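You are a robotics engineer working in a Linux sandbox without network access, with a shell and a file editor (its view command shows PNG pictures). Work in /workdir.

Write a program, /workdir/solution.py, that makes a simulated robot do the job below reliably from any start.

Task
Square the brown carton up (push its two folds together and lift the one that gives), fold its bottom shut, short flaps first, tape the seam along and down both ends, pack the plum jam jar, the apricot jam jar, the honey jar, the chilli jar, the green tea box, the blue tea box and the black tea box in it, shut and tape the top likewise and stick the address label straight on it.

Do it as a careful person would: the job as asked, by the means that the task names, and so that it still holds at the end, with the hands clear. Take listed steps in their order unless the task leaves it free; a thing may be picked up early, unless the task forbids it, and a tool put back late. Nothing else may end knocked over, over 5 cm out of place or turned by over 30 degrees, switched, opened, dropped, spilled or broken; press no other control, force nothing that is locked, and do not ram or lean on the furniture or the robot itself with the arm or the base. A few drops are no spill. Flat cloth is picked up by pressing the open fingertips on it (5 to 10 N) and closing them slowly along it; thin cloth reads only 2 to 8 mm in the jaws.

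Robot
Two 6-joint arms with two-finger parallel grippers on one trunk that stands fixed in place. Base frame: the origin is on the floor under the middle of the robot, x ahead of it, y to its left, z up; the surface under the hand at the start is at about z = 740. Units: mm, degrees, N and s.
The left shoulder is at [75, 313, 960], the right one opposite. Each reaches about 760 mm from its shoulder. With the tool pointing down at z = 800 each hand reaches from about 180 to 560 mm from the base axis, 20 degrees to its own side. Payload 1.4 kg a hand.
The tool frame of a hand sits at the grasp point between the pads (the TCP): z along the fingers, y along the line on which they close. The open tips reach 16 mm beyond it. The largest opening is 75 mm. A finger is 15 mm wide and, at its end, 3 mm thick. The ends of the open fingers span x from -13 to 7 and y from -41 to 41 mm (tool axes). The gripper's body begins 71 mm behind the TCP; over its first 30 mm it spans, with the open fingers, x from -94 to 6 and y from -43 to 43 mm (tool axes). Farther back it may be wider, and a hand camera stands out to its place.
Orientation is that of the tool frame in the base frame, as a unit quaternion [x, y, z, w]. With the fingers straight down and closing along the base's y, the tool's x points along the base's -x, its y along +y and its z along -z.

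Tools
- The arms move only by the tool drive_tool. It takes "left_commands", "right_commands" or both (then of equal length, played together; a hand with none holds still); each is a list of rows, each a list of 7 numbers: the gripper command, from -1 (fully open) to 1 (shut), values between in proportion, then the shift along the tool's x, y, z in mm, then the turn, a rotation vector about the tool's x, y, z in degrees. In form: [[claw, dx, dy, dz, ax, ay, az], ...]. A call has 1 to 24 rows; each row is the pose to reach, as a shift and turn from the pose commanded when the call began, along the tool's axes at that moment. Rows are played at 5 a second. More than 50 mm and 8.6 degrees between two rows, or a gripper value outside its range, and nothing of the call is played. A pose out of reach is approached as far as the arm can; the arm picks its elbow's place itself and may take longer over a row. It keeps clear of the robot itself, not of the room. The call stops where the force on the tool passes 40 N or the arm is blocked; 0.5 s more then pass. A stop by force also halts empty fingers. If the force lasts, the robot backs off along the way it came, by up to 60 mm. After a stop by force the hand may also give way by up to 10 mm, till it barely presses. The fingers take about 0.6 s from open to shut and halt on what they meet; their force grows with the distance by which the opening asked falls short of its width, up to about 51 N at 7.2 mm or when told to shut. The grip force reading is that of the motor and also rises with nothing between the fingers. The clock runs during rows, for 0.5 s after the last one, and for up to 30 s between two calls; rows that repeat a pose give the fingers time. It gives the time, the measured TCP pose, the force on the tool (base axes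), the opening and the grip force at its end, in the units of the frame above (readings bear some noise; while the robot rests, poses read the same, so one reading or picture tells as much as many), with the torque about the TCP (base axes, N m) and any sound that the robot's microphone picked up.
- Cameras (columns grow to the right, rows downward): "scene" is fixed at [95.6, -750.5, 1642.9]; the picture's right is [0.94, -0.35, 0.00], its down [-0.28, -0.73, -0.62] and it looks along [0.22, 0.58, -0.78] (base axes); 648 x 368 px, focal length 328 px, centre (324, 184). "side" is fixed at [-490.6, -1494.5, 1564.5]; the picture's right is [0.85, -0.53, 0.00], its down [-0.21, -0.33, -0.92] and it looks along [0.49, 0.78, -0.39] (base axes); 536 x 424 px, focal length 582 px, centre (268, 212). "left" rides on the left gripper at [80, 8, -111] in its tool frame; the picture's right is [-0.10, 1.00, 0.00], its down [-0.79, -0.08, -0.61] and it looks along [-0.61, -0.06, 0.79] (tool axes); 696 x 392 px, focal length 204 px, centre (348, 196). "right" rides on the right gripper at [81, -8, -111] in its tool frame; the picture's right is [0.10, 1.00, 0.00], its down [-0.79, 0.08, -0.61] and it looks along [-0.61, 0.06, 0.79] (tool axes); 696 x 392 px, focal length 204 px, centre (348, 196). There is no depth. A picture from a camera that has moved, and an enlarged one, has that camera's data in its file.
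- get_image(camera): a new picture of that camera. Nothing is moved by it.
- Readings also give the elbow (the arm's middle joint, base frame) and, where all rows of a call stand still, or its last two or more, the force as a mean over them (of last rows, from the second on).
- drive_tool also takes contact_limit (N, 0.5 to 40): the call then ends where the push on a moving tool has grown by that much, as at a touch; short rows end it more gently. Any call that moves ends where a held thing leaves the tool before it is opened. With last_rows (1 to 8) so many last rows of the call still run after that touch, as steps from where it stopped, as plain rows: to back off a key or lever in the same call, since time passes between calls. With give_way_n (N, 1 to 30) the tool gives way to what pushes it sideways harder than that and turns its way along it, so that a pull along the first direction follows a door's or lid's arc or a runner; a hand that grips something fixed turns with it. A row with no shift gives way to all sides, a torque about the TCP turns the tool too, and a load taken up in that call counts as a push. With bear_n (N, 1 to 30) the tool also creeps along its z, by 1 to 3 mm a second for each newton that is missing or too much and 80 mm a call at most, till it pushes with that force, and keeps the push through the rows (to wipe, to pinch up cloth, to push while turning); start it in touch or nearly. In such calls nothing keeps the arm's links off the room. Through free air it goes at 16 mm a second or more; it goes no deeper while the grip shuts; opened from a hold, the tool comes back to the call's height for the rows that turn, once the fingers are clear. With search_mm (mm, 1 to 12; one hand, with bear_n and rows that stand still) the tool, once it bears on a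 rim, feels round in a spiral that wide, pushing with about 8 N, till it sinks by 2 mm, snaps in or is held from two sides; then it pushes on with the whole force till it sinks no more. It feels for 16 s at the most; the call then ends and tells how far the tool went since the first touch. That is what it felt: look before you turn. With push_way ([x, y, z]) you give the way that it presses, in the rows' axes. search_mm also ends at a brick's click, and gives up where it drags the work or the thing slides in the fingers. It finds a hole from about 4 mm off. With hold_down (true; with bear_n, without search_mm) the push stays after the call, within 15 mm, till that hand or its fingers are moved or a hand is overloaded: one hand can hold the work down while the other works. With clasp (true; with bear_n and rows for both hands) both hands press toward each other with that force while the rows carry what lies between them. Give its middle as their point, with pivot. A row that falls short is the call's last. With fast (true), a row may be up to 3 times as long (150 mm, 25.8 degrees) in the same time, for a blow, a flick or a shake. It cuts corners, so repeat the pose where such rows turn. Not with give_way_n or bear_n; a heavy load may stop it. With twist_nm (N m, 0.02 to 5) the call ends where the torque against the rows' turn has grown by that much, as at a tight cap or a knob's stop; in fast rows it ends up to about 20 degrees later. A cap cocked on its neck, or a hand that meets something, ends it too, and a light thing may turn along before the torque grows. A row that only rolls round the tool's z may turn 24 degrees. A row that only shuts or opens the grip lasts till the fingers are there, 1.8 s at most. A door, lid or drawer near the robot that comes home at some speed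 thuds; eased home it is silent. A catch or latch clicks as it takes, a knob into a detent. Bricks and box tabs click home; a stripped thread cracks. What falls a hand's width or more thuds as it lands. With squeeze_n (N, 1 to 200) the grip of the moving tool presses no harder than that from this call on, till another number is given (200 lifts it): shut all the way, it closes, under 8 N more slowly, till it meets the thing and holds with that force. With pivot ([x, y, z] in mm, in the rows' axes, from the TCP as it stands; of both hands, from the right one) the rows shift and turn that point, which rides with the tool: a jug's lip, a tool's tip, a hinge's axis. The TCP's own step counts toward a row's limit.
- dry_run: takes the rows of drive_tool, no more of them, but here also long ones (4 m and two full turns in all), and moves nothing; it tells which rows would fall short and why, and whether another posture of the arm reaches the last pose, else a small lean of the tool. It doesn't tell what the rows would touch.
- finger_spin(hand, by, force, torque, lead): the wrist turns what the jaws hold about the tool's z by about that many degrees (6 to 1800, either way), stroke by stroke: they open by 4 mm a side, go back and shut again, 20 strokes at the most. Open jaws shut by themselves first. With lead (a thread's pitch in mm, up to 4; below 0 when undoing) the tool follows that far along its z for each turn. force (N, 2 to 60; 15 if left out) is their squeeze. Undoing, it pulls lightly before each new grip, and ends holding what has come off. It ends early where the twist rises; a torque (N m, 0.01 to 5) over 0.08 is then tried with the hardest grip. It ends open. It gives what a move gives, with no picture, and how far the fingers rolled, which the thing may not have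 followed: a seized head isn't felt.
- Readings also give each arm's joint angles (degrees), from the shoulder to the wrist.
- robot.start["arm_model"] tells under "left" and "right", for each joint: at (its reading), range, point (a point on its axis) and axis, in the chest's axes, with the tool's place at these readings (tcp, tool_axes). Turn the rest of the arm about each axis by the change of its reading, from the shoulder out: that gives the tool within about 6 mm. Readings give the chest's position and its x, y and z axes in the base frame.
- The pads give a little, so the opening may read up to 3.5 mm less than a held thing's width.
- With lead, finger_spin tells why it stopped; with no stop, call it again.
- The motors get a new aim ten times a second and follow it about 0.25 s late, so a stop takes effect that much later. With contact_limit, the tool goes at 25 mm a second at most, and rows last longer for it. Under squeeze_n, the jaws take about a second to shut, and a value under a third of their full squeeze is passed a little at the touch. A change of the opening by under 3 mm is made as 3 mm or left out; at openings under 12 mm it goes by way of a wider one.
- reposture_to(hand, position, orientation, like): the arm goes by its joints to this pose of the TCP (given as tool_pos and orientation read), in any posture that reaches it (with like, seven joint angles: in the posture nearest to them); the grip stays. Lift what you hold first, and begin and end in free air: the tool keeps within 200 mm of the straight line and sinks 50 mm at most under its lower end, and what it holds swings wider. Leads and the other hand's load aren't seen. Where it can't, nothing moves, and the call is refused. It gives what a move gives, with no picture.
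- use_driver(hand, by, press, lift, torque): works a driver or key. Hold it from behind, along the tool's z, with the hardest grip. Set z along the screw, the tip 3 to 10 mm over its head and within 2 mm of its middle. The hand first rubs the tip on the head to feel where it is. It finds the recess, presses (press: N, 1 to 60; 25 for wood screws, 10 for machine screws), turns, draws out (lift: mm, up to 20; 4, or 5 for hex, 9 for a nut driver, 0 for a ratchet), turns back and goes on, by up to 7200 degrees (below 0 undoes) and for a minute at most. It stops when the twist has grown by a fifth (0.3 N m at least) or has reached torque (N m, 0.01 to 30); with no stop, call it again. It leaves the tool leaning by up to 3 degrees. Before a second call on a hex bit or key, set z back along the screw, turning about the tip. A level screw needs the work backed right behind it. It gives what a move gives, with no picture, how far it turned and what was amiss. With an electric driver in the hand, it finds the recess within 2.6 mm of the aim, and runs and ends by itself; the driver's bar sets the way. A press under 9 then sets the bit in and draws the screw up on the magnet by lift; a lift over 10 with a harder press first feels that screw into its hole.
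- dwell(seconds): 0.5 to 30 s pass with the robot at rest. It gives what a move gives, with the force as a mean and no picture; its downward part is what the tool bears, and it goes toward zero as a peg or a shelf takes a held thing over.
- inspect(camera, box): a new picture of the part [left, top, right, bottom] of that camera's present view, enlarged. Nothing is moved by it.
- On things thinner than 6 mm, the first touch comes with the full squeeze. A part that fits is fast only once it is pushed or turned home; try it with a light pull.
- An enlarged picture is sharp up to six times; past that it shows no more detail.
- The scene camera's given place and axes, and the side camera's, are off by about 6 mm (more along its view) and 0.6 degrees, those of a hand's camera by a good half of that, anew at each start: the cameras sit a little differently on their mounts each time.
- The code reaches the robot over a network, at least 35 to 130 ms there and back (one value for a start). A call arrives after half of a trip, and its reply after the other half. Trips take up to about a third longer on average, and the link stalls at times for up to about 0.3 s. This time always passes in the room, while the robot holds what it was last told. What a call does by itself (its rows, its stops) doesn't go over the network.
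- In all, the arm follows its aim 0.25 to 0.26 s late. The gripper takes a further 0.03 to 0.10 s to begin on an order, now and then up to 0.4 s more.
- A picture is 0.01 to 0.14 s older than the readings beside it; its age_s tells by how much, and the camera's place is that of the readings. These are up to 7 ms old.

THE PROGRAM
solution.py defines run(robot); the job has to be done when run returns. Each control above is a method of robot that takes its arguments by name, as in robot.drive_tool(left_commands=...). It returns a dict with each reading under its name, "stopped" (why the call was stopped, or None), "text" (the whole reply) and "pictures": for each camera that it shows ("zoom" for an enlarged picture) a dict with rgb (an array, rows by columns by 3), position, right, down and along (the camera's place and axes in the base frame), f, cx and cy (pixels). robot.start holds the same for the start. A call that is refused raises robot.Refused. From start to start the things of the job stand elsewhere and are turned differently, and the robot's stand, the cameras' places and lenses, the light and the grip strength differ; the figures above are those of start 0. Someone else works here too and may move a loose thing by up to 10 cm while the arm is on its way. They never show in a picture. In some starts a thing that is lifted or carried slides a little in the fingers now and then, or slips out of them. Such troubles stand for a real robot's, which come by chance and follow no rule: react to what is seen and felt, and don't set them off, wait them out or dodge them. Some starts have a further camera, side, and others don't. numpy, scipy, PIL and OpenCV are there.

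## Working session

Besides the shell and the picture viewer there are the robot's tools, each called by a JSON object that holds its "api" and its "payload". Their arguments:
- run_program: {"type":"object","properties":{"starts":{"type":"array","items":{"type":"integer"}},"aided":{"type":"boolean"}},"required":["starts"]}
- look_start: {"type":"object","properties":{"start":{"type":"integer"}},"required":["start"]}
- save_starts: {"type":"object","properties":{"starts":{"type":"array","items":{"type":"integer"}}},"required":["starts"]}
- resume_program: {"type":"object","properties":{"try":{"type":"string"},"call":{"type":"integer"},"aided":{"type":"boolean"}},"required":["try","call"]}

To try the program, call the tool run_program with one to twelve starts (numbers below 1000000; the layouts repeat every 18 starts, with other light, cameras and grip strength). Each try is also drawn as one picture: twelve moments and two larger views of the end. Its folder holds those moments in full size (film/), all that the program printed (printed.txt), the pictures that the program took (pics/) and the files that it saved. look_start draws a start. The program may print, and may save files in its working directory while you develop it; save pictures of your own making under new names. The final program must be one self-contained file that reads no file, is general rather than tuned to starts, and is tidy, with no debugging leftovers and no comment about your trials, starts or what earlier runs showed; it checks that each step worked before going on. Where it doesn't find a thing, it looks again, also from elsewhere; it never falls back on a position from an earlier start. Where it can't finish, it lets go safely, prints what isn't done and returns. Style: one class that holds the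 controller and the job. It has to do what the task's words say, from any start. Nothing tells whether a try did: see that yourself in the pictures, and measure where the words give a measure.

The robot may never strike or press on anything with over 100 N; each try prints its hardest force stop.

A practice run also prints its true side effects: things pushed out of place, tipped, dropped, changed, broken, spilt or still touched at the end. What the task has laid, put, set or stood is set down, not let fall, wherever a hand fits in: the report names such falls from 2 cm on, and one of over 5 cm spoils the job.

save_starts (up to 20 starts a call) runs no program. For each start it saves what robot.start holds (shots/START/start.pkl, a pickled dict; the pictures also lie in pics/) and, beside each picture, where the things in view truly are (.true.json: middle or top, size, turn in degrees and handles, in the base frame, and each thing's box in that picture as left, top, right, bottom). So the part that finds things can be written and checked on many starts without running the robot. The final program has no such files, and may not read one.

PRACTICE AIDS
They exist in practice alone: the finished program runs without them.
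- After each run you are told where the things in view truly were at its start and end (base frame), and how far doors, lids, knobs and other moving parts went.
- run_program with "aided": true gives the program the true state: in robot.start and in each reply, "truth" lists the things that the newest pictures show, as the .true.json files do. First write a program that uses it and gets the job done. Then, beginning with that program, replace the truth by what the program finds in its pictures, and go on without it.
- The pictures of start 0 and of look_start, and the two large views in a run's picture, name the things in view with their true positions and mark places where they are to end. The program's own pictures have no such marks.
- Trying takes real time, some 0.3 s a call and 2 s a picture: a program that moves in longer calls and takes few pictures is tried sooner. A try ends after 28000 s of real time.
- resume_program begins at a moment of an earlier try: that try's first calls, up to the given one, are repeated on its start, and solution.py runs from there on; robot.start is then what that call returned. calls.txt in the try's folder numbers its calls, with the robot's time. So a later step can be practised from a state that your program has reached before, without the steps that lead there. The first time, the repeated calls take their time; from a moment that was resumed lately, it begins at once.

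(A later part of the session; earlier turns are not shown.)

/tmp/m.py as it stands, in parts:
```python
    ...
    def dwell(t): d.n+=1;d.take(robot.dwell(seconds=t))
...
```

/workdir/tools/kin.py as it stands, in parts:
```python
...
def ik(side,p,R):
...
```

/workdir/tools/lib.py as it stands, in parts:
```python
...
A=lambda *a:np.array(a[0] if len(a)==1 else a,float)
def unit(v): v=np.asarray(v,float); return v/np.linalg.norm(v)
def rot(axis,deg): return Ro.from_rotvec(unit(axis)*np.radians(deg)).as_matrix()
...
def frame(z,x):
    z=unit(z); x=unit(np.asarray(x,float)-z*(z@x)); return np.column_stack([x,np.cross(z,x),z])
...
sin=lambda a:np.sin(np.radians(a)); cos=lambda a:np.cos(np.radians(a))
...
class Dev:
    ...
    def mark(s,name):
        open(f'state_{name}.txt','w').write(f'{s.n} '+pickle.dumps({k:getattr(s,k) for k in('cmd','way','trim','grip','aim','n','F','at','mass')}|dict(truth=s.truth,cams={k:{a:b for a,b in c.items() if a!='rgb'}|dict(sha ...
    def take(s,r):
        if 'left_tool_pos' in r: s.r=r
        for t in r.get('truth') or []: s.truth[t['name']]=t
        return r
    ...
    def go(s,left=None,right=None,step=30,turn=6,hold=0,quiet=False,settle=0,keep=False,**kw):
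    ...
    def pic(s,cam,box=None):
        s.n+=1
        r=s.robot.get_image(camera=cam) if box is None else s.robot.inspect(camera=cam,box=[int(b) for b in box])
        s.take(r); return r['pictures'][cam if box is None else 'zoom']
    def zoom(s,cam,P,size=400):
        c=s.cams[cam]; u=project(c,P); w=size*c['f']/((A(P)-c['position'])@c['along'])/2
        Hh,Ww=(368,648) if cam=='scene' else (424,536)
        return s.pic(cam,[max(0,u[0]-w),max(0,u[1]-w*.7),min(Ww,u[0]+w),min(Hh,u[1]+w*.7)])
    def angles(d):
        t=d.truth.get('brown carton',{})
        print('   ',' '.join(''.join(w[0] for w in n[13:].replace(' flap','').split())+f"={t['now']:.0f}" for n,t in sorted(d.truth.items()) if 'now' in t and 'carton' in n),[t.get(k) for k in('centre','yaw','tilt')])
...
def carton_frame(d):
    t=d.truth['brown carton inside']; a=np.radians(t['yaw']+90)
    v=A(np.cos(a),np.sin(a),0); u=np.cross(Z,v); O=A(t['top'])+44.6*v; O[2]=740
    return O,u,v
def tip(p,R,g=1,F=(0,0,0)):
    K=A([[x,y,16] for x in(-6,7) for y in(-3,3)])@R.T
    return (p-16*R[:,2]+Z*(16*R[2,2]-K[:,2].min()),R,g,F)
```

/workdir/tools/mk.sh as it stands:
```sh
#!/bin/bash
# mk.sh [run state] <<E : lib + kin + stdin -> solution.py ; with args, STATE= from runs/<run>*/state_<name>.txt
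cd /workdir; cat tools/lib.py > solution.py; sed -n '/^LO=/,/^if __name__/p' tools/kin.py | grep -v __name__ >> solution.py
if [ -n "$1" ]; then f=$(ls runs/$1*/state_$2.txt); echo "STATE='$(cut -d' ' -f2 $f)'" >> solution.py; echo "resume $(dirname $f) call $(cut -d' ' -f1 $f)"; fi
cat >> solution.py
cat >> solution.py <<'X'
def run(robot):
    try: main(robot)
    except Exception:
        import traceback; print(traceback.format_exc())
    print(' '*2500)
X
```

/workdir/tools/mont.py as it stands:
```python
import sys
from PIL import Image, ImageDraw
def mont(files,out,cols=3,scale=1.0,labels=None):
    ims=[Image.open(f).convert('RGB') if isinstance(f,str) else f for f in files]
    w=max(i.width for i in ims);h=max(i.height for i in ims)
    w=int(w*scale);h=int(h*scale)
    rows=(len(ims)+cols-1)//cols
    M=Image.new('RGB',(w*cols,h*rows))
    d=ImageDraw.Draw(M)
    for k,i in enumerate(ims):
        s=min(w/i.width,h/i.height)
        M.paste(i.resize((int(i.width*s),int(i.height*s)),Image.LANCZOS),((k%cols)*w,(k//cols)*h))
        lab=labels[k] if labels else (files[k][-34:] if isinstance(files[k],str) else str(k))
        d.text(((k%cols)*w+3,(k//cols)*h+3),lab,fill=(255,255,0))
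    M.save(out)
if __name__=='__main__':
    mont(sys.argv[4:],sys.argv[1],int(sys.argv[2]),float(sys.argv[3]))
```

```bash
cd /workdir; cat /tmp/sq.py; echo ------; cat /tmp/m.py; echo -----; tail -80 solution.py; cat tools/last.sh
```

```text
def square(d):
    robot=d.robot; O,u,v=carton_frame(d)
    P=lambda a,b,c:O+a*u+b*v+c*Z
    RL=rot(v,-35)@rot(u,-5)@frame(-Z,-v); RR=rot(v,8)@rot(u,-25)@frame(-Z,-v)
    def look(tag,z=0):
        d.zoom('scene',P(-100,0,80),650) if z else d.pic('scene'); print(tag,end=''); d.angles()
    d.go(left=tip(P(135,-15,150),RL),right=tip(P(-305,-25,150),RR),quiet=True)
    d.go(left=tip(P(132,-15,15),RL),right=tip(P(-300,-25,15),RR),settle=1,quiet=True)
    d.go(left=tip(P(132,-15,-8),RL),right=tip(P(-300,-25,-2),RR),step=5)
    d.go(right=tip(P(-245,-25,6),RR),step=6); d.show('',['left']); look('pushed')
    for h in(15,25,40,70):
        d.go(right=tip(P(-120-np.sqrt(170**2-h*h)+45,-25,h),RR),step=6); look(f'up {h}',h==40)
    assert d.truth['brown carton']['tilt']<6
    RR=rot(v,20)@rot(u,-25)@frame(-Z,-v)
    d.go(right=[tip(P(-120-170*cos(a)+45-a*.3,-25,165*sin(a)),RR) for a in range(30,91,10)],step=12); look('sq')
    assert d.truth['brown carton']['tilt']<6
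    R2=rot(v,-60)@frame(-Z,-v)
    d.go(left=tip(P(122,-15,15),RL),step=8)
    d.go(left=[tip(P(60,-15,12),RL),tip(P(-5,-15,8),R2)],right=[tip(P(-185,-20,160),RR),tip(P(-245,-20,160),RR)],step=10);look('lean',1)
    arc=lambda a,u0=-240,r=160:tip(P(u0-r*cos(a),-20,r*sin(a)),RR)
    d.go(right=[arc(a) for a in range(90,146,5)],step=12); look('top',1); d.n+=1;d.take(robot.dwell(seconds=15))
    d.go(right=[arc(a) for a in range(140,69,-10)],step=20,quiet=True); look('rest',1)
    d.go(left=[tip(P(40,-15,30),R2),tip(P(60,-15,230),RL)],right=[tip(P(-330,-20,200),RR)]*2,quiet=True)
    look('clear'); d.mark('sq'); return True
------
def main(robot):
    d=Dev(robot)
    if not square(d): return
    def look(tag,z=0):
        d.zoom('scene',P(-50,0,80),550) if z else d.pic('scene'); print(tag,end=''); d.angles()
    def dwell(t): d.n+=1;d.take(robot.dwell(seconds=t))
    O,u,v=carton_frame(d);P=lambda a,b,c:O+a*u+b*v+c*Z
    R=rot(v,-30)@rot(u,-20)@frame(-Z,-v)
    d.go(left=[tip(P(60,0,200),R),tip(P(60,0,162),R)],step=15)
    RF=rot(Z,25)@rot(u,-65)@frame(-Z,-v)
    f=lambda a,r=60:tip(P(-120+r*sin(a),-47-r*cos(a),90),RF)
    d.go(right=[tip(P(-190,-130,220),RF),f(-30)])
    for top,hold in((90,0),(90,20),(120,0),(140,0),(140,15)):
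        d.go(right=[f(a) for a in range(-10,top+1,10)],step=15); look(f'at {top}',1)
        if hold: dwell(hold)
        d.go(right=[f(a,65) for a in range(top,-21,-10)],step=20,quiet=True); look('   rest')
    d.mark('flap')
-----
            s.send(rows)
    def pic(s,cam,box=None):
        s.n+=1
        r=s.robot.get_image(camera=cam) if box is None else s.robot.inspect(camera=cam,box=[int(b) for b in box])
        s.take(r); return r['pictures'][cam if box is None else 'zoom']
    def zoom(s,cam,P,size=400):
        c=s.cams[cam]; u=project(c,P); w=size*c['f']/((A(P)-c['position'])@c['along'])/2
        Hh,Ww=(368,648) if cam=='scene' else (424,536)
        return s.pic(cam,[max(0,u[0]-w),max(0,u[1]-w*.7),min(Ww,u[0]+w),min(Hh,u[1]+w*.7)])
    def angles(d):
        t=d.truth.get('brown carton',{})
        print('   ',' '.join(''.join(w[0] for w in n[13:].replace(' flap','').split())+f"={t['now']:.0f}" for n,t in sorted(d.truth.items()) if 'now' in t and 'carton' in n),[t.get(k) for k in('centre','yaw','tilt')])
def mix(a,b,t): return a[0]+(b[0]-a[0])*t, a[1]@Ro.from_rotvec(Ro.from_matrix(a[1].T@b[1]).as_rotvec()*t).as_matrix()
def project(c,P):
    d=np.asarray(P,float)-c['position']; z=d@c['along']
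    return np.stack([c['cx']+c['f']*(d@c['right'])/z,c['cy']+c['f']*(d@c['down'])/z],-1)
def carton_frame(d):
    t=d.truth['brown carton inside']; a=np.radians(t['yaw']+90)
    v=A(np.cos(a),np.sin(a),0); u=np.cross(Z,v); O=A(t['top'])+44.6*v; O[2]=740
    return O,u,v
def tip(p,R,g=1,F=(0,0,0)):
    K=A([[x,y,16] for x in(-6,7) for y in(-3,3)])@R.T
    return (p-16*R[:,2]+Z*(16*R[2,2]-K[:,2].min()),R,g,F)
LO=np.array([-148,-88,2,-88,2,-118.]);HI=np.array([173,118,175,88,178,118.])
def fk(side,q):
    s=1 if side=='right' else -1
    base=np.array([60,-300.*s,960])
    q=np.radians(q)
    R=Ro.from_rotvec([0,0,s*q[0]]).as_matrix()
    sh=base+R@[20,0,0]
    ry=lambda a:Ro.from_rotvec([0,a,0]).as_matrix()
    R2=R@ry(q[1]); el=sh+R2@[0,0,264]
    R3=R2@ry(q[2]); wr=el+R3@[-60,0,245]
    R4=R3@ry(q[3]); W=wr+R4@[0,0,73.9]
    R5=R4@Ro.from_rotvec([s*(q[4]-np.pi/2),0,0]).as_matrix()
    R6=R5@Ro.from_rotvec([0,0,s*q[5]]).as_matrix()
    return W+R6@[43.9,0,166.3],R6,(sh,el,wr,W)
def ik(side,p,R):
    s=1 if side=='right' else -1
    base=np.array([60,-300.*s,960])
    W=p-R@[43.9,0,166.3]-base
    a=np.arctan2(W[1],W[0]); r=np.hypot(W[0],W[1])-20
    L=Ro.from_rotvec([0,0,-a]).as_matrix()@R
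    z=L[:,2]
    b=-np.arcsin(np.clip(z[1],-1,1)); t=np.arctan2(z[0],z[2])%(2*np.pi)
    M=(Ro.from_rotvec([0,t,0])*Ro.from_rotvec([b,0,0])).as_matrix().T@L
    c=np.arctan2(M[1,0],M[0,0])
    u,v=r-73.9*np.sin(t),W[2]-73.9*np.cos(t)
    d=np.hypot(u,v); l1,l2=264,np.hypot(60,245)
    ce=(d*d-l1*l1-l2*l2)/(2*l1*l2)
    e=np.arccos(np.clip(ce,-1,1))
    q2=np.arctan2(u,v)-np.arctan2(l2*np.sin(e),l1+l2*np.cos(e))
    q3=e+np.arctan2(60,245)
    q=np.degrees([s*a,q2,q3,t-q2-q3,np.pi/2+s*b,s*c])
    m=min((q-LO).min(),(HI-q).min(),(l1+l2-d))
    return q,m
def main(robot):
    d=Dev(robot)
    for k,(lL,zL,lR,zR,h) in enumerate([(35,-6,5,3,22),(35,-6,45,5,14),(15,-6,15,3,22),(45,2,20,3,60),(30,2,10,3,150)]):
        d.pic('scene'); O,u,v=carton_frame(d); t=d.truth['brown carton']; print('config',k,t['centre'],t['yaw'])
        P=lambda a,b,c:O+a*u+b*v+c*Z
        RL=rot(v,-lL)@frame(-Z,-v); RR=rot(v,lR)@rot(u,-25*(lR<30))@frame(-Z,-v)
        d.go(left=tip(P(135,-25,60 if k else 150),RL),right=tip(P(-300,-35,60 if k else 150),RR),quiet=True)
        d.go(left=tip(P(128,-25,15),RL),right=tip(P(-300,-35,20),RR),settle=1,quiet=True)
        d.go(left=tip(P(128,-25,zL),RL),right=tip(P(-300,-35,zR),RR),step=5,quiet=True,settle=0)
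        d.go(left=tip(P(122,-25,zL),RL,1,-5*u),right=tip(P(-292,-35,zR),RR,1,5*u),step=6,quiet=True)
        g=np.degrees(np.arcsin((h-4)/410)); w=u*cos(g)-Z*sin(g); Q=P(120-410*cos(g),-35,h)
        d.go(left=tip(P(122,-25,zL),RL,1,-7*u),right=tip(Q,RR,1,7*w),step=8,quiet=True)
        for F in(12,16,20,24,28,32,35):
            d.go(left=tip(P(122,-25,zL),RL,1,-F*u),right=tip(Q,RR,1,F*w),step=6,hold=3,quiet=True); d.pic('scene')
            a=d.truth['brown carton back wall']['now']; print((F,round(np.linalg.norm(d.r['right_wrist_force'])),round(180-a,1)),end=' ')
            if a<176: break
        print(); d.show()
        d.go(left=tip(P(122,-25,zL),RL,1,-5*u),right=tip(P(-290,-35,8),RR,1,5*u),step=10,quiet=True)
        d.go(left=[tip(P(130,-25,5),RL),tip(P(135,-25,60),RL)],right=[tip(P(-300,-35,8),RR),tip(P(-300,-35,60),RR)],quiet=True)
def run(robot):
    try: main(robot)
    except Exception:
        import traceback; print(traceback.format_exc())
    print(' '*2500)
#!/bin/bash
# usage: last.sh [cols scale glob]
cd /workdir; R=$(ls -dt runs/*/ | head -1); echo $R; date +%T; grep -v '^ *$' $R/printed.txt | cut -c1-${W:-260} | tail -${N:-70}
F=$(ls $R/pics/*${3}*.png 2>/dev/null| grep -v /000_ | tail -${K:-16}); [ -n "$F" ] && python3 tools/mont.py view/a.png ${1:-4} ${2:-0.7} $F
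```

```bash
cd /workdir; ls view; ls runs/018_start15 runs/018_start15/pics | head -60; cat runs/018_start15/printed.txt | cut -c1-250 | head -40; cat shots/15/pics/*scene*.true.json | head -c 5000
```

```text
a.png
b.png
ba13.pkl
ba15.pkl
fit11.pkl
fit13.pkl
fit15.pkl
true13.pkl
true15.pkl
runs/018_start15:
calls.txt
film
film.png
pics
printed.txt
solution.py

runs/018_start15/pics:
000_left.json
000_left.png
000_right.json
000_right.png
000_scene.json
000_scene.png
000_side.json
000_side.png
001_scene.json
001_scene.png
010_scene.json
010_scene.png
012_scene.json
012_scene.png
014_scene.json
014_scene.png
016_scene.json
016_scene.png
019_scene.json
019_scene.png
028_scene.json
028_scene.png
030_scene.json
030_scene.png
032_scene.json
032_scene.png
034_scene.json
034_scene.png
036_scene.json
036_scene.png
038_scene.json
038_scene.png
040_scene.json
040_scene.png
044_scene.json
044_scene.png
053_scene.json
053_scene.png
055_scene.json
055_scene.png
057_scene.json
057_scene.png
060_scene.json
060_scene.png
070_scene.json
070_scene.png
072_scene.json
072_scene.png
074_scene.json
074_scene.png
076_scene.json
config 0 [463.0, 70.0, 742.0] -90.0
(12, 12, 2.0) (16, 15, 2.0) (20, 18, 2.0) (24, 23, 6.6) 
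[15]  t=15 l p=[438.  189.7 754.1] e=[  0.4 -11.5   5.2] r=[-2.1 -0.5 -0.2] F=[ 1.7 23.2 -1. ] w=0.0 q=[ 1 48 97 29 53  5] 
[15]  t=15 r p=[ 415.  -214.9  776.4] e=[-5.9  5.9 -3.3] r=[1.  1.4 0.8] F=[ -1.4 -23.4  -0.2] w=0.0 q=[ 12  27 124   6  90   9] 
config 1 [462.0, 69.0, 742.0] -90.0
(12, 3, 2.0) (16, 2, 2.0) (20, 1, 2.0) (24, 1, 2.0) (28, 1, 2.0) (32, 1, 2.0) (35, 1, 2.0) 
[38]  t=39 l p=[409.6  87.7 812. ] e=[ -28.  -112.5   63.1] r=[-25.8   6.5  -4.7] F=[ 1.5  0.6 -0.3] w=0.0 q=[10 48 97 29 29 12] 
[38]  t=39 r p=[ 400.1 -129.7  835.4] e=[-27.5 102.5  68. ] r=[24.3  9.3  2. ] F=[-0.8 -0.1  1. ] w=0.0 q=[ 3 53 91 49 21 -7] 
config 2 [461.0, 60.0, 742.0] -89.0
(12, 11, 2.0) (16, 15, 2.0) (20, 18, 7.2) 
[53]  t=57 l p=[443.6 177.6 754. ] e=[ 9.3 -8.9  3.8] r=[-1.4 -1.9 -0. ] F=[ 0.7 19.5  1.8] w=0.0 q=[10 45 96 30 74 15] 
[53]  t=57 r p=[ 417.6 -226.3  777.4] e=[-7.3  6.9 -2.2] r=[1.  1.8 0.8] F=[ -0.6 -18.1  -1.1] w=0.0 q=[  5  27 125   5  77   6] 
config 3 [463.0, 61.0, 742.0] -91.0
(12, 1, 2.0) (16, 1, 2.0) (20, 1, 2.0) (24, 1, 2.0) (28, 1, 2.0) (32, 1, 2.0) (35, 1, 2.0) 
[76]  t=80 l p=[407.9  95.7 818.6] e=[-32.  -99.3  63.2] r=[-23.5   8.5  -4.2] F=[-0.7 -0.3  0.5] w=0.0 q=[ 8 52 95 35 21  6] 
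[76]  t=80 r p=[ 365.1 -104.8  864.5] e=[-50.6 124.3  47.1] r=[28.4  7.3 16.4] F=[-1.  -0.3 -0.2] w=0.0 q=[ 12  19 126   8  45  16] 
config 4 [470.0, 76.0, 742.0] -94.0
(12, 1, 2.0) (16, 1, 2.0) (20, 1, 2.0) (24, 1, 2.0) (28, 1, 2.0) (32, 1, 2.0) (35, 2, 2.0) 
[99]  t=107 l p=[415.8  82.8 820.3] e=[ -37.8 -125.5   63. ] r=[-26.9   9.8  -2.9] F=[1.  0.6 0. ] w=0.0 q=[12 50 89 40 32  9] 
[99]  t=107 r p=[372.4 -54.6 941.1] e=[-36.9 130.6  33.4] r=[27.8  4.4 15.5] F=[-1.7 -0.8  0.6] w=0.0 q=[ 24  10 113  24  63  26] 
                                                                                                                                                                                                                                                          
{"time_s": 0.0, "things": [{"name": "brown carton", "centre": [463.0, 70.0, 742.0], "size": [240.0, 101.0, 4.0], "yaw": -90.0, "tilt": 0, "foot_top_z": [740.0, 743.0]}, {"name": "plum jam jar", "centre": [343.0, 237.0, 771.0], "size": [46.0, 46.0, 62.0], "yaw": -158.0, "tilt": 0, "foot_top_z": [740.0, 802.0]}, {"name": "brown carton inside", "top": [418.0, 70.0, 828.0], "size": [228.0, 158.0], "yaw": -90.0}, {"name": "apricot jam jar", "centre": [340.0, 377.0, 771.0], "size": [46.0, 46.0, 62.0], "yaw": 73.0, "tilt": 0, "foot_top_z": [740.0, 802.0]}, {"name": "honey jar", "centre": [478.0, 342.0, 771.0], "size": [46.0, 46.0, 62.0], "yaw": -95.0, "tilt": 0, "foot_top_z": [740.0, 802.0], "box": [262, 120, 275, 142]}, {"name": "chilli jar", "centre": [429.0, 412.0, 771.0], "size": [46.0, 46.0, 62.0], "yaw": 163.0, "tilt": 0, "foot_top_z": [740.0, 802.0]}, {"name": "green tea box", "centre": [541.0, 331.0, 774.0], "size": [52.0, 40.0, 68.0], "yaw": 80.0, "tilt": 0, "foot_top_z": [740.0, 808.0], "box": [279, 114, 294, 141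]}, {"name": "blue tea box", "centre": [631.0, 294.0, 774.0], "size": [52.0, 40.0, 68.0], "yaw": 121.0, "tilt": 0, "foot_top_z": [740.0, 808.0], "box": [306, 114, 326, 141]}, {"name": "black tea box", "centre": [644.0, 83.0, 774.0], "size": [52.0, 40.0, 68.0], "yaw": -38.0, "tilt": 0, "foot_top_z": [740.0, 808.0], "box": [337, 150, 357, 178]}, {"name": "address label", "centre": [513.0, -455.0, 815.0], "size": [76.0, 114.0, 0.0], "yaw": -90.0, "tilt": 0, "foot_top_z": [814.0, 816.0], "box": [368, 289, 430, 334]}, {"name": "brown carton back bottom flap", "centre": [369.0, -100.0, 752.0], "handles": [[334.0, -139.0, 752.0]], "moves": "turns", "axis": [0.0, -1.0, 0.0], "pivot": [412.0, -100.0, 752.0], "now": 0.0, "shut_open": [90.0, 0.0], "box": [255, 205, 315, 276]}, {"name": "brown carton front bottom flap", "centre": [369.0, 70.0, 742.0], "handles": [[334.0, 109.0, 742.0]], "moves": "turns", "axis": [0.0, 1.0, 0.0], "pivot": [412.0, 70.0, 742.0], "now": 0.0, "shut_open": [90.0, 0.0], "box": [238, 178, 282, 232]}, {"name": "brown carton right bottom flap", "centre": [373.0, -135.0, 745.0], "handles": [[338.0, -108.0, 744.0]], "moves": "turns", "axis": [0.0, 1.0, -0.03], "pivot": [416.0, -135.0, 745.0], "now": -0.0, "shut_open": [90.0, 0.0], "box": [285, 265, 315, 276]}, {"name": "brown carton left bottom flap", "centre": [373.0, 105.0, 749.0], "handles": [[338.0, 78.0, 750.0]], "moves": "turns", "axis": [0.0, -1.0, 0.03], "pivot": [416.0, 105.0, 749.0], "now": 0.0, "shut_open": [90.0, 0.0], "box": [239, 170, 284, 212]}, {"name": "brown carton back wall", "centre": [463.0, -100.0, 752.0], "moves": "turns", "axis": [-1.0, 0.0, 0.0], "pivot": [463.0, -220.0, 750.0], "now": 178.0, "shut_open": [90.0, 0.0], "box": [283, 194, 352, 266]}, {"name": "brown carton right wall", "centre":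 [463.0, -135.0, 745.0], "moves": "turns", "axis": [-1.0, 0.0, 0.0], "pivot": [463.0, -50.0, 743.0], "now": 2.0, "shut_open": [90.0, 0.0], "box": [317, 254, 350, 266]}]}
```

View /workdir/start0/pics/000_scene.png

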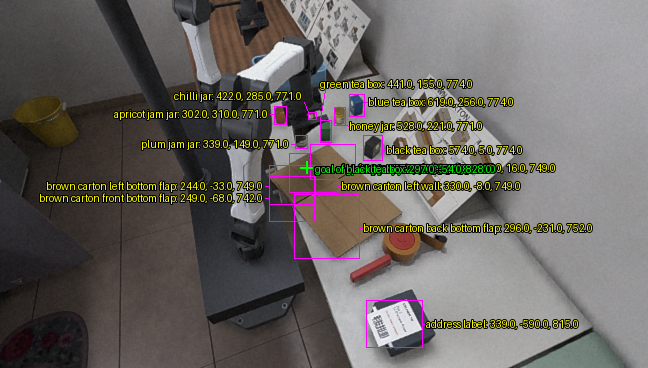

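```bash
cd /workdir; cat > tools/sq.py <<'E'
def square(d):
    robot=d.robot; O,u,v=carton_frame(d)
    P=lambda a,b,c:O+a*u+b*v+c*Z
    RL=rot(v,-20)@frame(-Z,-v); RR=rot(v,12)@rot(u,-25)@frame(-Z,-v)
    def look(tag,z=0):
        d.zoom('scene',P(-100,0,80),650) if z else d.pic('scene'); print(tag,end=''); d.angles()
    d.go(left=tip(P(135,-25,150),RL),right=tip(P(-300,-35,150),RR),quiet=True)
    d.go(left=tip(P(128,-25,15),RL),right=tip(P(-300,-35,20),RR),settle=1,quiet=True)
    d.go(left=tip(P(128,-25,-6),RL),right=tip(P(-300,-35,3),RR),step=5,quiet=True)
    L=lambda F:tip(P(122,-25,-6),RL,1,-F*u)
    d.go(left=L(5),right=tip(P(-292,-35,3),RR,1,5*u),step=6,quiet=True)
    def arc(a,F,R=RR):
        Q=A(-120-170*cos(a),-35,170*sin(a)+1); w=unit((120-Q[0])*u-(Q[2]-4)*Z)
        return tip(P(*Q),R,1,F*w)
    d.go(left=L(7),right=arc(7,7),step=8); 
    d.go(left=L(26),right=arc(7,26),step=8,hold=3); look('ramp')
    S=[(12,24),(18,18),(25,13),(35,9),(45,7),(60,5),(75,4),(90,4)]
    d.go(left=[L(F) for a,F in S[:3]],right=[arc(a,F) for a,F in S[:3]],step=10); look('25',1)
    RR=rot(v,20)@rot(u,-25)@frame(-Z,-v)
    d.go(left=[L(F) for a,F in S[3:]],right=[arc(a,F,RR) for a,F in S[3:]],step=14); look('90',1)
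    assert d.truth['brown carton']['tilt']<6
    R2=rot(v,-60)@frame(-Z,-v)
    d.go(left=tip(P(122,-15,15),rot(v,-30)@frame(-Z,-v)),step=8,quiet=True)
    d.go(left=[tip(P(60,-15,12),rot(v,-35)@frame(-Z,-v)),tip(P(-5,-15,8),R2)],right=[tip(P(-185,-20,160),RR),tip(P(-245,-20,160),RR)],step=10);look('lean',1)
    arc=lambda a,u0=-240,r=160:tip(P(u0-r*cos(a),-20,r*sin(a)),RR)
    d.go(right=[arc(a) for a in range(90,146,5)],step=12); look('top',1); d.n+=1;d.take(robot.dwell(seconds=15))
    d.go(right=[arc(a) for a in range(140,69,-10)],step=20,quiet=True); look('rest',1)
    d.go(left=[tip(P(40,-15,30),R2),tip(P(60,-15,230),RL)],right=[tip(P(-330,-20,200),RR)]*2,quiet=True)
    look('clear'); d.mark('sq'); return True
E
cat tools/sq.py /tmp/m.py | tools/mk.sh
```

```text
(no output)
```

{"api": "run_program", "payload": {"starts": [15], "aided": true}}

```text
start 15: the program ran to its end; ended at 127 s after 46 calls; force stops 0; side effects: parcel back is still touched; parcel back bottom is still touched; picture: runs/019_start15/film.png
truly, at the start (base frame, mm): brown carton middle [463.0, 70.0, 742.0], turned -90.0 degrees; plum jam jar middle [343.0, 237.0, 771.0], turned -158.0 degrees; brown carton inside top [418.0, 70.0, 828.0], turned -90.0 degrees; apricot jam jar middle [340.0, 377.0, 771.0], turned 73.0 degrees; honey jar middle [478.0, 342.0, 771.0], turned -95.0 degrees; chilli jar middle [429.0, 412.0, 771.0], turned 163.0 degrees; green tea box middle [541.0, 331.0, 774.0], turned 80.0 degrees; blue tea box middle [631.0, 294.0, 774.0], turned 121.0 degrees; black tea box middle [644.0, 83.0, 774.0], turned -38.0 degrees; address label middle [513.0, -455.0, 815.0], turned -90.0 degrees; brown carton back bottom flap middle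 [369.0, -100.0, 752.0], turned to 0.0 degrees (shut 90.0, open 0.0); brown carton front bottom flap middle [369.0, 70.0, 742.0], turned to 0.0 degrees (shut 90.0, open 0.0); brown carton right bottom flap middle [373.0, -135.0, 745.0], turned to -0.0 degrees (shut 90.0, open 0.0); brown carton left bottom flap middle [373.0, 105.0, 749.0], turned to 0.0 degrees (shut 90.0, open 0.0); brown carton back wall middle [463.0, -100.0, 752.0], turned to 178.0 degrees (shut 90.0, open 0.0); brown carton right wall middle [463.0, -135.0, 745.0], turned to 2.0 degrees (shut 90.0, open 0.0)
truly, at the end (base frame, mm): brown carton middle [535.0, -22.0, 743.0], turned -97.0 degrees; plum jam jar middle [343.0, 237.0, 771.0], turned -158.0 degrees; brown carton inside top [489.0, -16.0, 829.0], turned -97.0 degrees; apricot jam jar middle [340.0, 377.0, 771.0], turned 73.0 degrees; honey jar middle [478.0, 342.0, 771.0], turned -95.0 degrees; chilli jar middle [429.0, 412.0, 771.0], turned 163.0 degrees; green tea box middle [541.0, 331.0, 774.0], turned 80.0 degrees; blue tea box middle [631.0, 294.0, 774.0], turned 121.0 degrees; black tea box middle [658.0, 112.0, 774.0], turned -7.0 degrees; address label middle [513.0, -455.0, 815.0], turned -90.0 degrees; brown carton back bottom flap middle [440.0, 0.0, 913.0], turned to 1.5 degrees (shut 90.0, open 0.0); brown carton back wall middle [533.0, -11.0, 916.0], turned to 86.5 degrees (shut 90.0, open 0.0); brown carton right bottom flap middle [430.0, -125.0, 828.0], turned to 1.5 degrees (shut 90.0, open 0.0); brown carton back top flap middle [626.0, -23.0, 918.0], turned to 0.0 degrees (shut 90.0, open 0.0); brown carton left bottom flap middle [460.0, 115.0, 828.0], turned to -0.0 degrees (shut 90.0, open 0.0); brown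 carton left wall middle [549.0, 104.0, 829.0], turned to 93.5 degrees (shut 90.0, open 0.0)
truly, parts that move: brown carton back bottom flap turns from 90 (shut) to 0 (open) degrees: 0 at the start, 0 to 1.5 on the way, 1.5 at the end; brown carton front bottom flap turns from 90 (shut) to 0 (open) degrees: 0 at the start, 0 to 0 on the way, 0 at the end; brown carton right bottom flap turns from 90 (shut) to 0 (open) degrees: -0 at the start, -0 to 4.6 on the way, 1.5 at the end; brown carton left bottom flap turns from 90 (shut) to 0 (open) degrees: 0 at the start, 0 to 0 on the way, -0 at the end; brown carton back wall turns from 90 (shut) to 0 (open) degrees: 178 at the start, 45 to 178 on the way, 86.5 at the end; brown carton right wall turns from 90 (shut) to 0 (open) degrees: 2 at the start, 2 to 135 on the way, 93.6 at the end; brown carton left wall turns from 90 (shut) to 0 (open) degrees: 2 at the start, 2 to 135 on the way, 93.5 at the end; brown carton left top flap turns from 90 (shut) to 0 (open) degrees: 1.3 at the start, 1.3 to 2.1 on the way, 1.3 at the end
```

```bash
cd /workdir; W=220 tools/last.sh 4 0.6 zoom
```

```text
runs/019_start15/
09:36:57
[6] go t=9 l p=[436.2 190.9 751.7] e=[-1.4 -6.6  1.6] r=[-1.5 -0.  -0.1] F=[0.  7.1 2.5] w=0.0 q=[ 7 46 97 31 69 11] 
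[6] go t=9 r p=[ 416.9 -222.8  774.1] e=[-4.  -1.  -5.3] r=[0.  0.7 0.3] F=[-0.2 -7.9 -1.5] w=0.0 q=[  8  27 126   3  83   8] 
[7] go t=12 l p=[436.2 183.8 752.9] e=[ -1.4 -13.7   2.8] r=[-2.4 -0.2 -0.2] F=[-0.5 23.9  1.7] w=0.0 q=[ 7 45 97 30 68 11] 
[7] go t=12 r p=[ 415.8 -216.8  776. ] e=[-5.   4.9 -3.4] r=[0.7 1.1 0.9] F=[ -1.3 -26.   -1. ] w=0.0 q=[  8  27 125   3  82   8] 
ramp    bb=0 bw=174 fb=0 lb=0 lw=6 rb=-0 rw=6 [[461.0, 68.0, 742.0], -91.0, 0]
[9] go t=15 l p=[436.1 188.6 751.6] e=[-1.5 -8.9  1.6] r=[-1.8 -0.1 -0.1] F=[-1.9 13.5  1.3] w=0.0 q=[ 7 46 97 31 69 11] 
[9] go t=15 r p=[ 415.9 -206.5  828.3] e=[-5.   0.6 -2.2] r=[0.1 1.2 0.8] F=[ -1.5 -12.9   1.2] w=0.0 q=[ 10  19 121  15  84  10] 
25    bb=0 bw=155 fb=0 lb=0 lw=25 rb=-0 rw=25 [[461.0, 68.0, 742.0], -91.0, 0]
[11] go t=19 l p=[437.4 191.3 751.1] e=[-0.2 -6.2  1.1] r=[-1.5  0.2  1.2] F=[-0.7  2.9 -0.2] w=0.0 q=[ 7 46 97 30 69 12] 
[11] go t=19 r p=[415.6 -53.6 926.8] e=[-5.2  1.4 -1.6] r=[0.1 0.7 0.9] F=[-2.5 -2.9  2.4] w=0.0 q=[ 30  18 100  32  86  31] 
90    bb=0 bw=80 fb=0 lb=0 lt=1 lw=100 rb=-0 rw=100 [[462.0, 48.0, 743.0], -91.0, 1]
[14] go t=23 l p=[448.3  89.1 752.4] e=[ 0.7 10.3 -6.2] r=[2.4 0.4 1.1] F=[-0.7  3.8  1.1] w=0.0 q=[10 55 97  8 34 22] 
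[14] go t=23 r p=[ 445.6 -181.   928.1] e=[ 9.7 -1.1 10.7] r=[ 0.2 -2.9 -0.8] F=[ 2.2 -1.3  3.1] w=0.0 q=[ 11  12 107  29  78  15] 
lean    bb=0 bw=94 fb=0 lb=0 lt=1 lw=86 rb=-0 rw=86 [[484.0, -43.0, 742.0], -88.0, 0]
[16] go t=29 r p=[447.1 -66.2 880.8] e=[ 11.3 -22.3  31.6] r=[-2.7 -2.6 -2.1] F=[ -8.2 -12.2  16.5] w=0.0 q=[ 28  24 103  22  90  30] 
top    bb=0 bw=45 fb=0 lb=0 lt=2 lw=135 rb=-0 rw=135 [[483.0, -62.0, 742.0], -88.0, 0]
rest    bb=0 bw=96 fb=0 lb=-0 lt=2 lw=84 rb=0 rw=84 [[474.0, -71.0, 742.0], -89.0, 0]
clear    bb=0 bw=98 fb=0 lb=-0 lt=2 lw=82 rb=0 rt=0 rw=82 [[474.0, -71.0, 742.0], -89.0, 0]
[23] go t=54 l p=[466.9  -9.3 926.8] e=[-1.  -5.4  8.2] r=[-1.  -0.2 -0.3] F=[ 0.5 -0.3  2.6] w=0.0 q=[31 28 87 26 76 44] 
[24] go t=57 r p=[ 349.7 -231.3  827.5] e=[-15.5  -2.  -15.6] r=[-0.2  4.7  0.2] F=[ 1.  -1.2 -0.6] w=0.0 q=[  4   4 170 -51  70 -13] 
[25] go t=60 r p=[ 410.6 -148.1  834.4] e=[-5.  -9.7 -8.7] r=[-1.6  1.8 -1.8] F=[-4.  -3.8  0.9] w=0.0 q=[ 24  16 154 -51  90  -5] 
at 90    bb=1 bt=-0 bw=91 fb=0 lb=-0 lt=1 lw=79 rb=5 rt=0 rw=89 [[541.0, -27.0, 742.0], -93.0, 0]
   rest    bb=1 bt=-0 bw=95 fb=0 lb=-0 lt=1 lw=85 rb=1 rt=0 rw=89 [[532.0, -27.0, 743.0], -98.0, 1]
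[29] go t=66 r p=[ 415.7 -138.9  842. ] e=[ 0.1 -0.5 -1.2] r=[-0.1 -0.  -0.2] F=[-2.8  0.1  1.2] w=0.0 q=[ 24  16 153 -54  89  -5] 
at 90    bb=2 bt=-0 bw=88 fb=0 lb=-0 lt=1 lw=85 rb=2 rt=0 rw=92 [[537.0, -22.0, 742.0], -96.0, 1]
   rest    bb=2 bt=0 bw=89 fb=0 lb=-0 lt=1 lw=91 rb=2 rt=0 rw=92 [[537.0, -22.0, 743.0], -96.0, 1]
[34] go t=92 r p=[ 448.8 -146.2  845.8] e=[ 3.  -0.3  2.7] r=[-0.  -0.7 -0.2] F=[-1.5  1.1  1.4] w=0.0 q=[ 20  19 147 -51  85  -6] 
at 120    bb=2 bt=0 bw=87 fb=0 lb=-0 lt=1 lw=91 rb=2 rt=0 rw=93 [[537.0, -22.0, 743.0], -96.0, 1]
   rest    bb=2 bt=0 bw=86 fb=0 lb=-0 lt=1 lw=94 rb=2 rt=0 rw=93 [[536.0, -22.0, 743.0], -97.0, 1]
[38] go t=100 r p=[ 463.9 -160.9  845.3] e=[ 2.  -1.9  2.2] r=[ 0.  -0.7 -0.4] F=[-2.1 -0.1  1. ] w=0.0 q=[ 17  21 145 -50  82  -8] 
at 140    bb=2 bt=0 bw=86 fb=0 lb=-0 lt=1 lw=94 rb=2 rt=0 rw=94 [[536.0, -22.0, 743.0], -97.0, 1]
   rest    bb=2 bt=0 bw=86 fb=0 lb=-0 lt=1 lw=94 rb=2 rt=0 rw=94 [[535.0, -22.0, 743.0], -97.0, 1]
[42] go t=108 r p=[ 464.7 -157.6  845.9] e=[2.8 1.4 2.8] r=[ 0.  -0.8 -0.5] F=[-1.8  0.6  1.2] w=0.0 q=[ 17  21 144 -50  83  -7] 
at 140    bb=2 bt=0 bw=86 fb=0 lb=-0 lt=1 lw=94 rb=2 rt=0 rw=94 [[535.0, -22.0, 743.0], -97.0, 1]
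   rest    bb=2 bt=0 bw=86 fb=0 lb=-0 lt=1 lw=94 rb=2 rt=0 rw=94 [[535.0, -22.0, 743.0], -97.0, 1]
```

View /workdir/view/a.png

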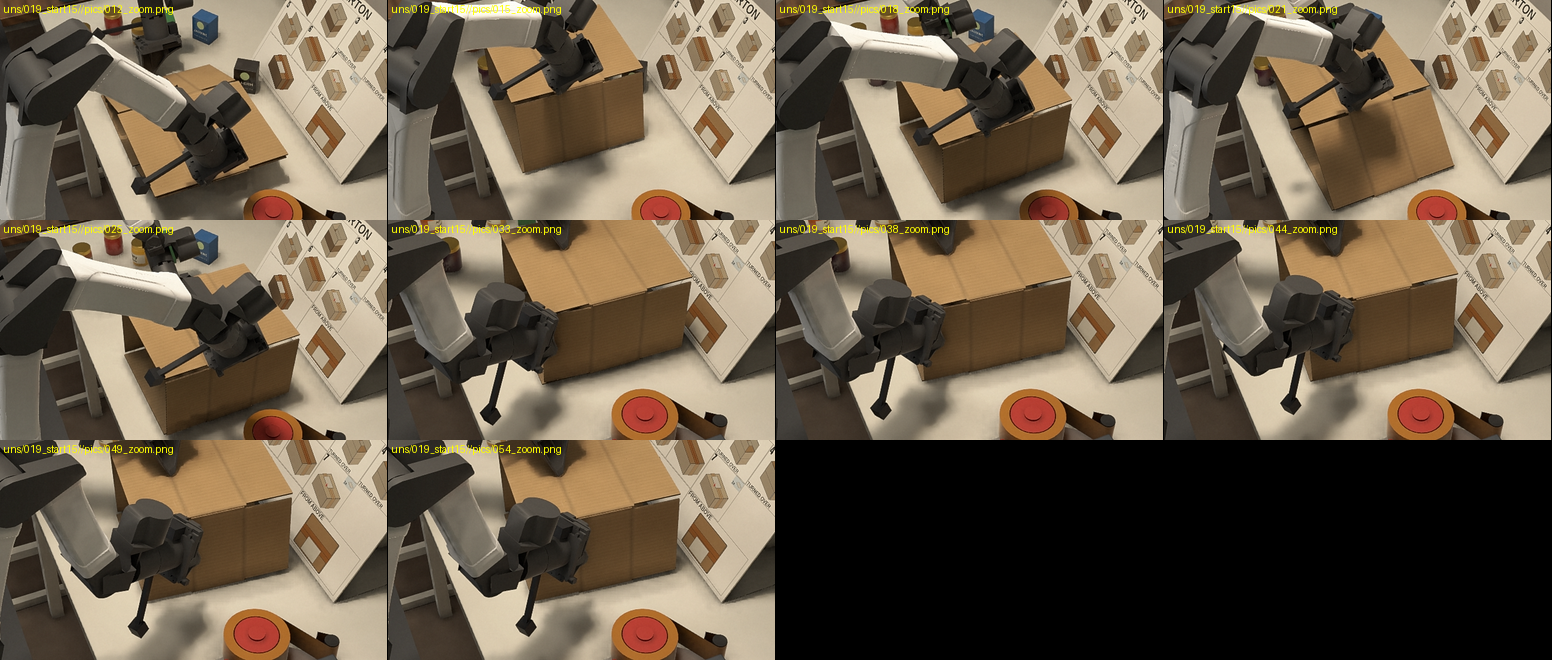

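```bash
cd /workdir
cat > /tmp/k.py <<'E'
import sys; sys.path.insert(0,'/workdir/tools')
from lib import *; from kin import fk,ik
u,v=Y,X
def clasp(h,C,ang,lean,sx):
    s=1 if h=='left' else -1
    dd=v*cos(ang)-Z*sin(ang)
    z=-s*u*sin(lean)+dd*cos(lean); x=(-s*u*cos(lean)-dd*sin(lean))*sx
    R=frame(z,x); return C+s*u*120-16*z,R
for C0 in([340,-50],[474,-70],[510,50],[400,-170]):
  for lean in(45,60):
   for sx in(1,-1):
    print(C0,lean,'camera to wall' if sx>0 else 'plate to wall')
    for h in H:
        print('   ',h[0],*[f"{ik(h,*clasp(h,A(*C0,740+z),a,lean,sx))[0].round().astype(int)} {ik(h,*clasp(h,A(*C0,740+z),a,lean,sx))[1]:.0f}" for a,z in((15,85),(60,175),(105,137))])
E
python3 /tmp/k.py
```

```text
[340, -50] 45 camera to wall
    l [  21   62  162 -123   65   96] -35 [ 17  -3 149  -7  55 108] 10 [ 13  22 121  39  43 108] 10
    r [  -9   61  165 -118   36   86] -30 [ -7  -3 145  15  42  80] 30 [ -6  26 116  58  47  83] 30
[340, -50] 45 plate to wall
    l [  46   61  167 -127   90  -79] -39 [ 33 -13 144   1  67 -59] 31 [ 22  19 109  43  44 -58] 42
    r [  14   82  175 -154   59  -86] -66 [  9 -21 147  18  50 -80] 28 [  6  19 109  61  44 -82] 27
[340, -50] 60 camera to wall
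    l [  12   61  154 -113   42   95] -25 [ 11   9 149 -22  37 106] 12 [ 10  26 129  23  29 110] 8
    r [-12  55 155 -96  18  80] -8 [-11  12 139  19  26  68] 24 [-10  33 118  58  34  73] 30
[340, -50] 60 plate to wall
    l [  31   65  165 -132   61  -81] -44 [ 24 -10 150 -13  46 -61] 25 [ 17  17 120  28  30 -56] 28
    r [  -2   69  171 -134   28  -91] -46 [ -2 -13 146  19  29 -93] 25 [ -1  22 113  62  30 -92] 26
[474, -70] 45 camera to wall
    l [ 16  54 134 -85  60  95] 3 [ 14  23 116   1  53 105] 13 [ 12  48  76  58  43 106] 12
    r [ -9  52 136 -80  36  86] 8 [ -8  24 112  22  42  80] 38 [-6 52 70 79 47 81] 9
[474, -70] 45 plate to wall
    l [ 30  49 143 -91  75 -82] -3 [ 24  15 115   5  60 -66] 52 [ 18  50  59  67  43 -63] 21
    r [  3  48 152 -96  48 -89] -8 [  2  10 118  20  46 -87] 31 [  2  50  60  84  45 -88] 4
[474, -70] 60 camera to wall
    l [ 11  58 124 -80  41  94] 8 [ 10  31 115  -9  36 105] 13 [  9  48  87  43  29 109] 9
    r [-11  55 124 -66  20  82] 18 [-10  35 104  30  26  70] 24 [-9 57 72 79 34 74] 9
[474, -70] 60 plate to wall
    l [ 22  52 140 -92  51 -83] -4 [ 18  18 119  -6  42 -66] 40 [ 14  45  75  49  29 -61] 27
    r [ -5  49 145 -86  25 -93] 2 [ -4  17 114  25  28 -98] 20 [ -3  52  64  85  31 -96] 3
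[510, 50] 45 camera to wall
    l [ -5  53 128 -75  40  88] 13 [ -4  29 104  21  43  85] 33 [-4 61 53 84 46 85] 4
    r [ 11  55 127 -78  56  93] 10 [ 10  29 107   7  51 101] 17 [  8  58  59  70  43 102] 16
[510, 50] 45 plate to wall
    l [  6  48 144 -88  51 -88] -0 [  5  17 109  19  48 -84] 34 [  4  63  35  93  44 -85] -5
    r [ 24  50 137 -85  68 -83] 3 [ 20  20 107  10  57 -70] 48 [ 15  64  33  83  43 -68] 5
[510, 50] 60 camera to wall
    l [ -7  58 115 -64  23  85] 21 [-7 40 96 26 27 77] 25 [-6 64 58 83 32 79] 5
    r [  7  60 115 -72  37  93] 16 [  7  37 104   0  34 101] 17 [  6  57  71  57  29 102] 16
[510, 50] 60 plate to wall
    l [ -1  50 136 -81  29 -91] 7 [ -1  23 107  21  30 -92] 26 [ -1  62  45  89  30 -91] -1
    r [ 16  52 133 -85  46 -84] 3 [ 14  23 110   1  39 -71] 37 [ 11  55  57  64  29 -68] 24
[400, -170] 45 camera to wall
    l [ 38  54 139 -92  82  99] -4 [ 33  18 126 -12  66 121] -3 [ 27  37  98  32  45 129] -11
    r [-31  44 143 -57  16  61] 14 [-27  21 115  45  38  50] 36 [-22  46  84  83  54  63] 5
[400, -170] 45 plate to wall
    l [ 54  49 140 -89  98 -78] -1 [ 44  13 118  -2  75 -51] 57 [ 33  40  78  43  46 -43] 44
    r [ -25   45  164  -88   21 -108] -0 [ -19    2  125   43   38 -116] 2 [ -13   38   82   86   50 -107] 2
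[400, -170] 60 camera to wall
    l [ 31  58 132 -91  60  99] -3 [ 28  26 128 -30  50 123] -5 [ 26  37 112   3  33 140] -22
    r [-30  50 114  26   8   3] 6 [-28  37 101  66  28  29] 22 [-26  54  83  89  44  53] -1
[400, -170] 60 plate to wall
    l [ 45  53 141 -96  74 -79] -8 [ 38  14 127 -20  58 -51] 48 [ 30  34  98  15  35 -34] 33
    r [ -30   37  138   14    8 -176] -58 [ -25   18  113   66   27 -143] -25 [ -19   45   80   95   39 -120] -7
```

```bash
cd /workdir; cat > tools/turn.py <<'E'
def clasp(h,C,u,v,ang,gap=0,F=0,lean=50):
    s=1 if h=='left' else -1
    dd=v*cos(ang)-Z*sin(ang)
    R=frame(-s*u*sin(lean)+dd*cos(lean),-s*u*cos(lean)-dd*sin(lean))
    return C+s*u*(120+gap)-R@A(7,0,16),R,-1,-s*u*F
def turn(d,C0,u0,C1,u1,a0=17,F=7):
    v0=np.cross(u0,Z); both=lambda *L:{h:[clasp(h,*a) for a in L] for h in H}
    d.go(**both((C0+Z*170,u0,v0,70,70)),quiet=True)
    d.go(**both((C0+Z*60,u0,v0,40,50),(C0,u0,v0,a0,25)),settle=1,hold=2)
    d.go(**both((C0,u0,v0,a0,0),(C0,u0,v0,a0,0,F)),step=8,hold=2)
    L=[]
    for t in np.linspace(0,1,11)[1:]:
        u=unit(u0+(u1-u0)*t); C=C0+(C1-C0)*t; b=90*t
        C[2]=740+max((C0[2]-740)*cos(b)+(C1[2]-740)*sin(b)+12,C[2]-740)
        L.append((C,u,np.cross(u,Z),a0+b,0,F))
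    d.go(**both((C0+Z*12,u0,v0,a0,0,F),*L),step=15,turn=4)
    v1=np.cross(u1,Z)
    d.go(**both((C1-Z*3,u1,v1,a0+90,0,F)),step=5,hold=1)
    d.go(**both((C1,u1,v1,a0+90,0,0),(C1,u1,v1,a0+90,25,0)),step=10,quiet=True)
    d.go(**both((C1+Z*60,u1,v1,80,80,0)),quiet=True)
E
(cat tools/turn.py; cat <<'E'
def main(robot):
    d=Dev(robot,state=STATE); O,u,v=carton_frame(d)
    a=d.truth['brown carton right wall']['now']; C=O-85*cos(a)*u+85*Z
    turn(d,C,u,A(430,-30,740+136.5),Y)
    d.pic('scene'); d.pic('side'); d.angles(); d.mark('up')
    for n,t in d.truth.items():
        if 'carton' in n: print({k:t[k] for k in t if k not in('box','handles','moves','shut_open')})
E
) | tools/mk.sh 019 sq
```

```text
resume runs/019_start15 call 22
```

{"api": "resume_program", "payload": {"try": "runs/019_start15", "call": 22, "aided": true}}

```text
start 15: the program ran to its end; ended at 73 s after 11 calls; force stops 0; side effects: none; picture: runs/020_start15/film.png
truly, at the start (base frame, mm): brown carton middle [463.0, 70.0, 742.0], turned -90.0 degrees; plum jam jar middle [343.0, 237.0, 771.0], turned -158.0 degrees; brown carton inside top [418.0, 70.0, 828.0], turned -90.0 degrees; apricot jam jar middle [340.0, 377.0, 771.0], turned 73.0 degrees; honey jar middle [478.0, 342.0, 771.0], turned -95.0 degrees; chilli jar middle [429.0, 412.0, 771.0], turned 163.0 degrees; green tea box middle [541.0, 331.0, 774.0], turned 80.0 degrees; blue tea box middle [631.0, 294.0, 774.0], turned 121.0 degrees; black tea box middle [644.0, 83.0, 774.0], turned -38.0 degrees; address label middle [513.0, -455.0, 815.0], turned -90.0 degrees; brown carton back bottom flap middle [369.0, -100.0, 752.0], turned to 0.0 degrees (shut 90.0, open 0.0); brown carton front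 bottom flap middle [369.0, 70.0, 742.0], turned to 0.0 degrees (shut 90.0, open 0.0); brown carton right bottom flap middle [373.0, -135.0, 745.0], turned to -0.0 degrees (shut 90.0, open 0.0); brown carton left bottom flap middle [373.0, 105.0, 749.0], turned to 0.0 degrees (shut 90.0, open 0.0); brown carton back wall middle [463.0, -100.0, 752.0], turned to 178.0 degrees (shut 90.0, open 0.0); brown carton right wall middle [463.0, -135.0, 745.0], turned to 2.0 degrees (shut 90.0, open 0.0)
truly, at the end (base frame, mm): brown carton middle [435.0, -115.0, 742.0], turned -90.0 degrees; plum jam jar middle [343.0, 237.0, 771.0], turned -158.0 degrees; brown carton inside top [391.0, -115.0, 828.0], turned -90.0 degrees; apricot jam jar middle [340.0, 377.0, 771.0], turned 73.0 degrees; honey jar middle [478.0, 342.0, 771.0], turned -95.0 degrees; chilli jar middle [429.0, 412.0, 771.0], turned 163.0 degrees; green tea box middle [541.0, 331.0, 774.0], turned 80.0 degrees; blue tea box middle [631.0, 294.0, 774.0], turned 121.0 degrees; black tea box middle [648.0, 82.0, 774.0], turned -33.0 degrees; address label middle [513.0, -455.0, 815.0], turned -90.0 degrees; brown carton right wall middle [435.0, -229.0, 828.0], turned to 95.4 degrees (shut 90.0, open 0.0); brown carton right bottom flap middle [345.0, -228.0, 828.0], turned to 0.0 degrees (shut 90.0, open 0.0); brown carton back wall middle [436.0, -99.0, 915.0], turned to 84.6 degrees (shut 90.0, open 0.0); brown carton right top flap middle [525.0, -228.0, 828.0], turned to 2.5 degrees (shut 90.0, open 0.0); brown carton back bottom flap middle [342.0, -98.0, 915.0], turned to 0.1 degrees (shut 90.0, open 0.0); brown carton back top flap middle [529.0, -100.0, 915.0], turned to 0.0 degrees (shut 90.0, open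 0.0)
truly, parts that move: brown carton back bottom flap turns from 90 (shut) to 0 (open) degrees: 0 at the start, 0 to 0.1 on the way, 0.1 at the end; brown carton front bottom flap turns from 90 (shut) to 0 (open) degrees: 0 at the start, 0 to 0 on the way, 0 at the end; brown carton right bottom flap turns from 90 (shut) to 0 (open) degrees: -0 at the start, -0 to -0 on the way, 0 at the end; brown carton left bottom flap turns from 90 (shut) to 0 (open) degrees: 0 at the start, 0 to 0 on the way, -0 at the end; brown carton back wall turns from 90 (shut) to 0 (open) degrees: 178 at the start, 45 to 178 on the way, 84.6 at the end; brown carton right wall turns from 90 (shut) to 0 (open) degrees: 2 at the start, 2 to 135 on the way, 95.4 at the end; brown carton left wall turns from 90 (shut) to 0 (open) degrees: 2 at the start, 2 to 135 on the way, 95.5 at the end; brown carton left top flap turns from 90 (shut) to 0 (open) degrees: 1.3 at the start, 1.1 to 2.1 on the way, 1.1 at the end
```

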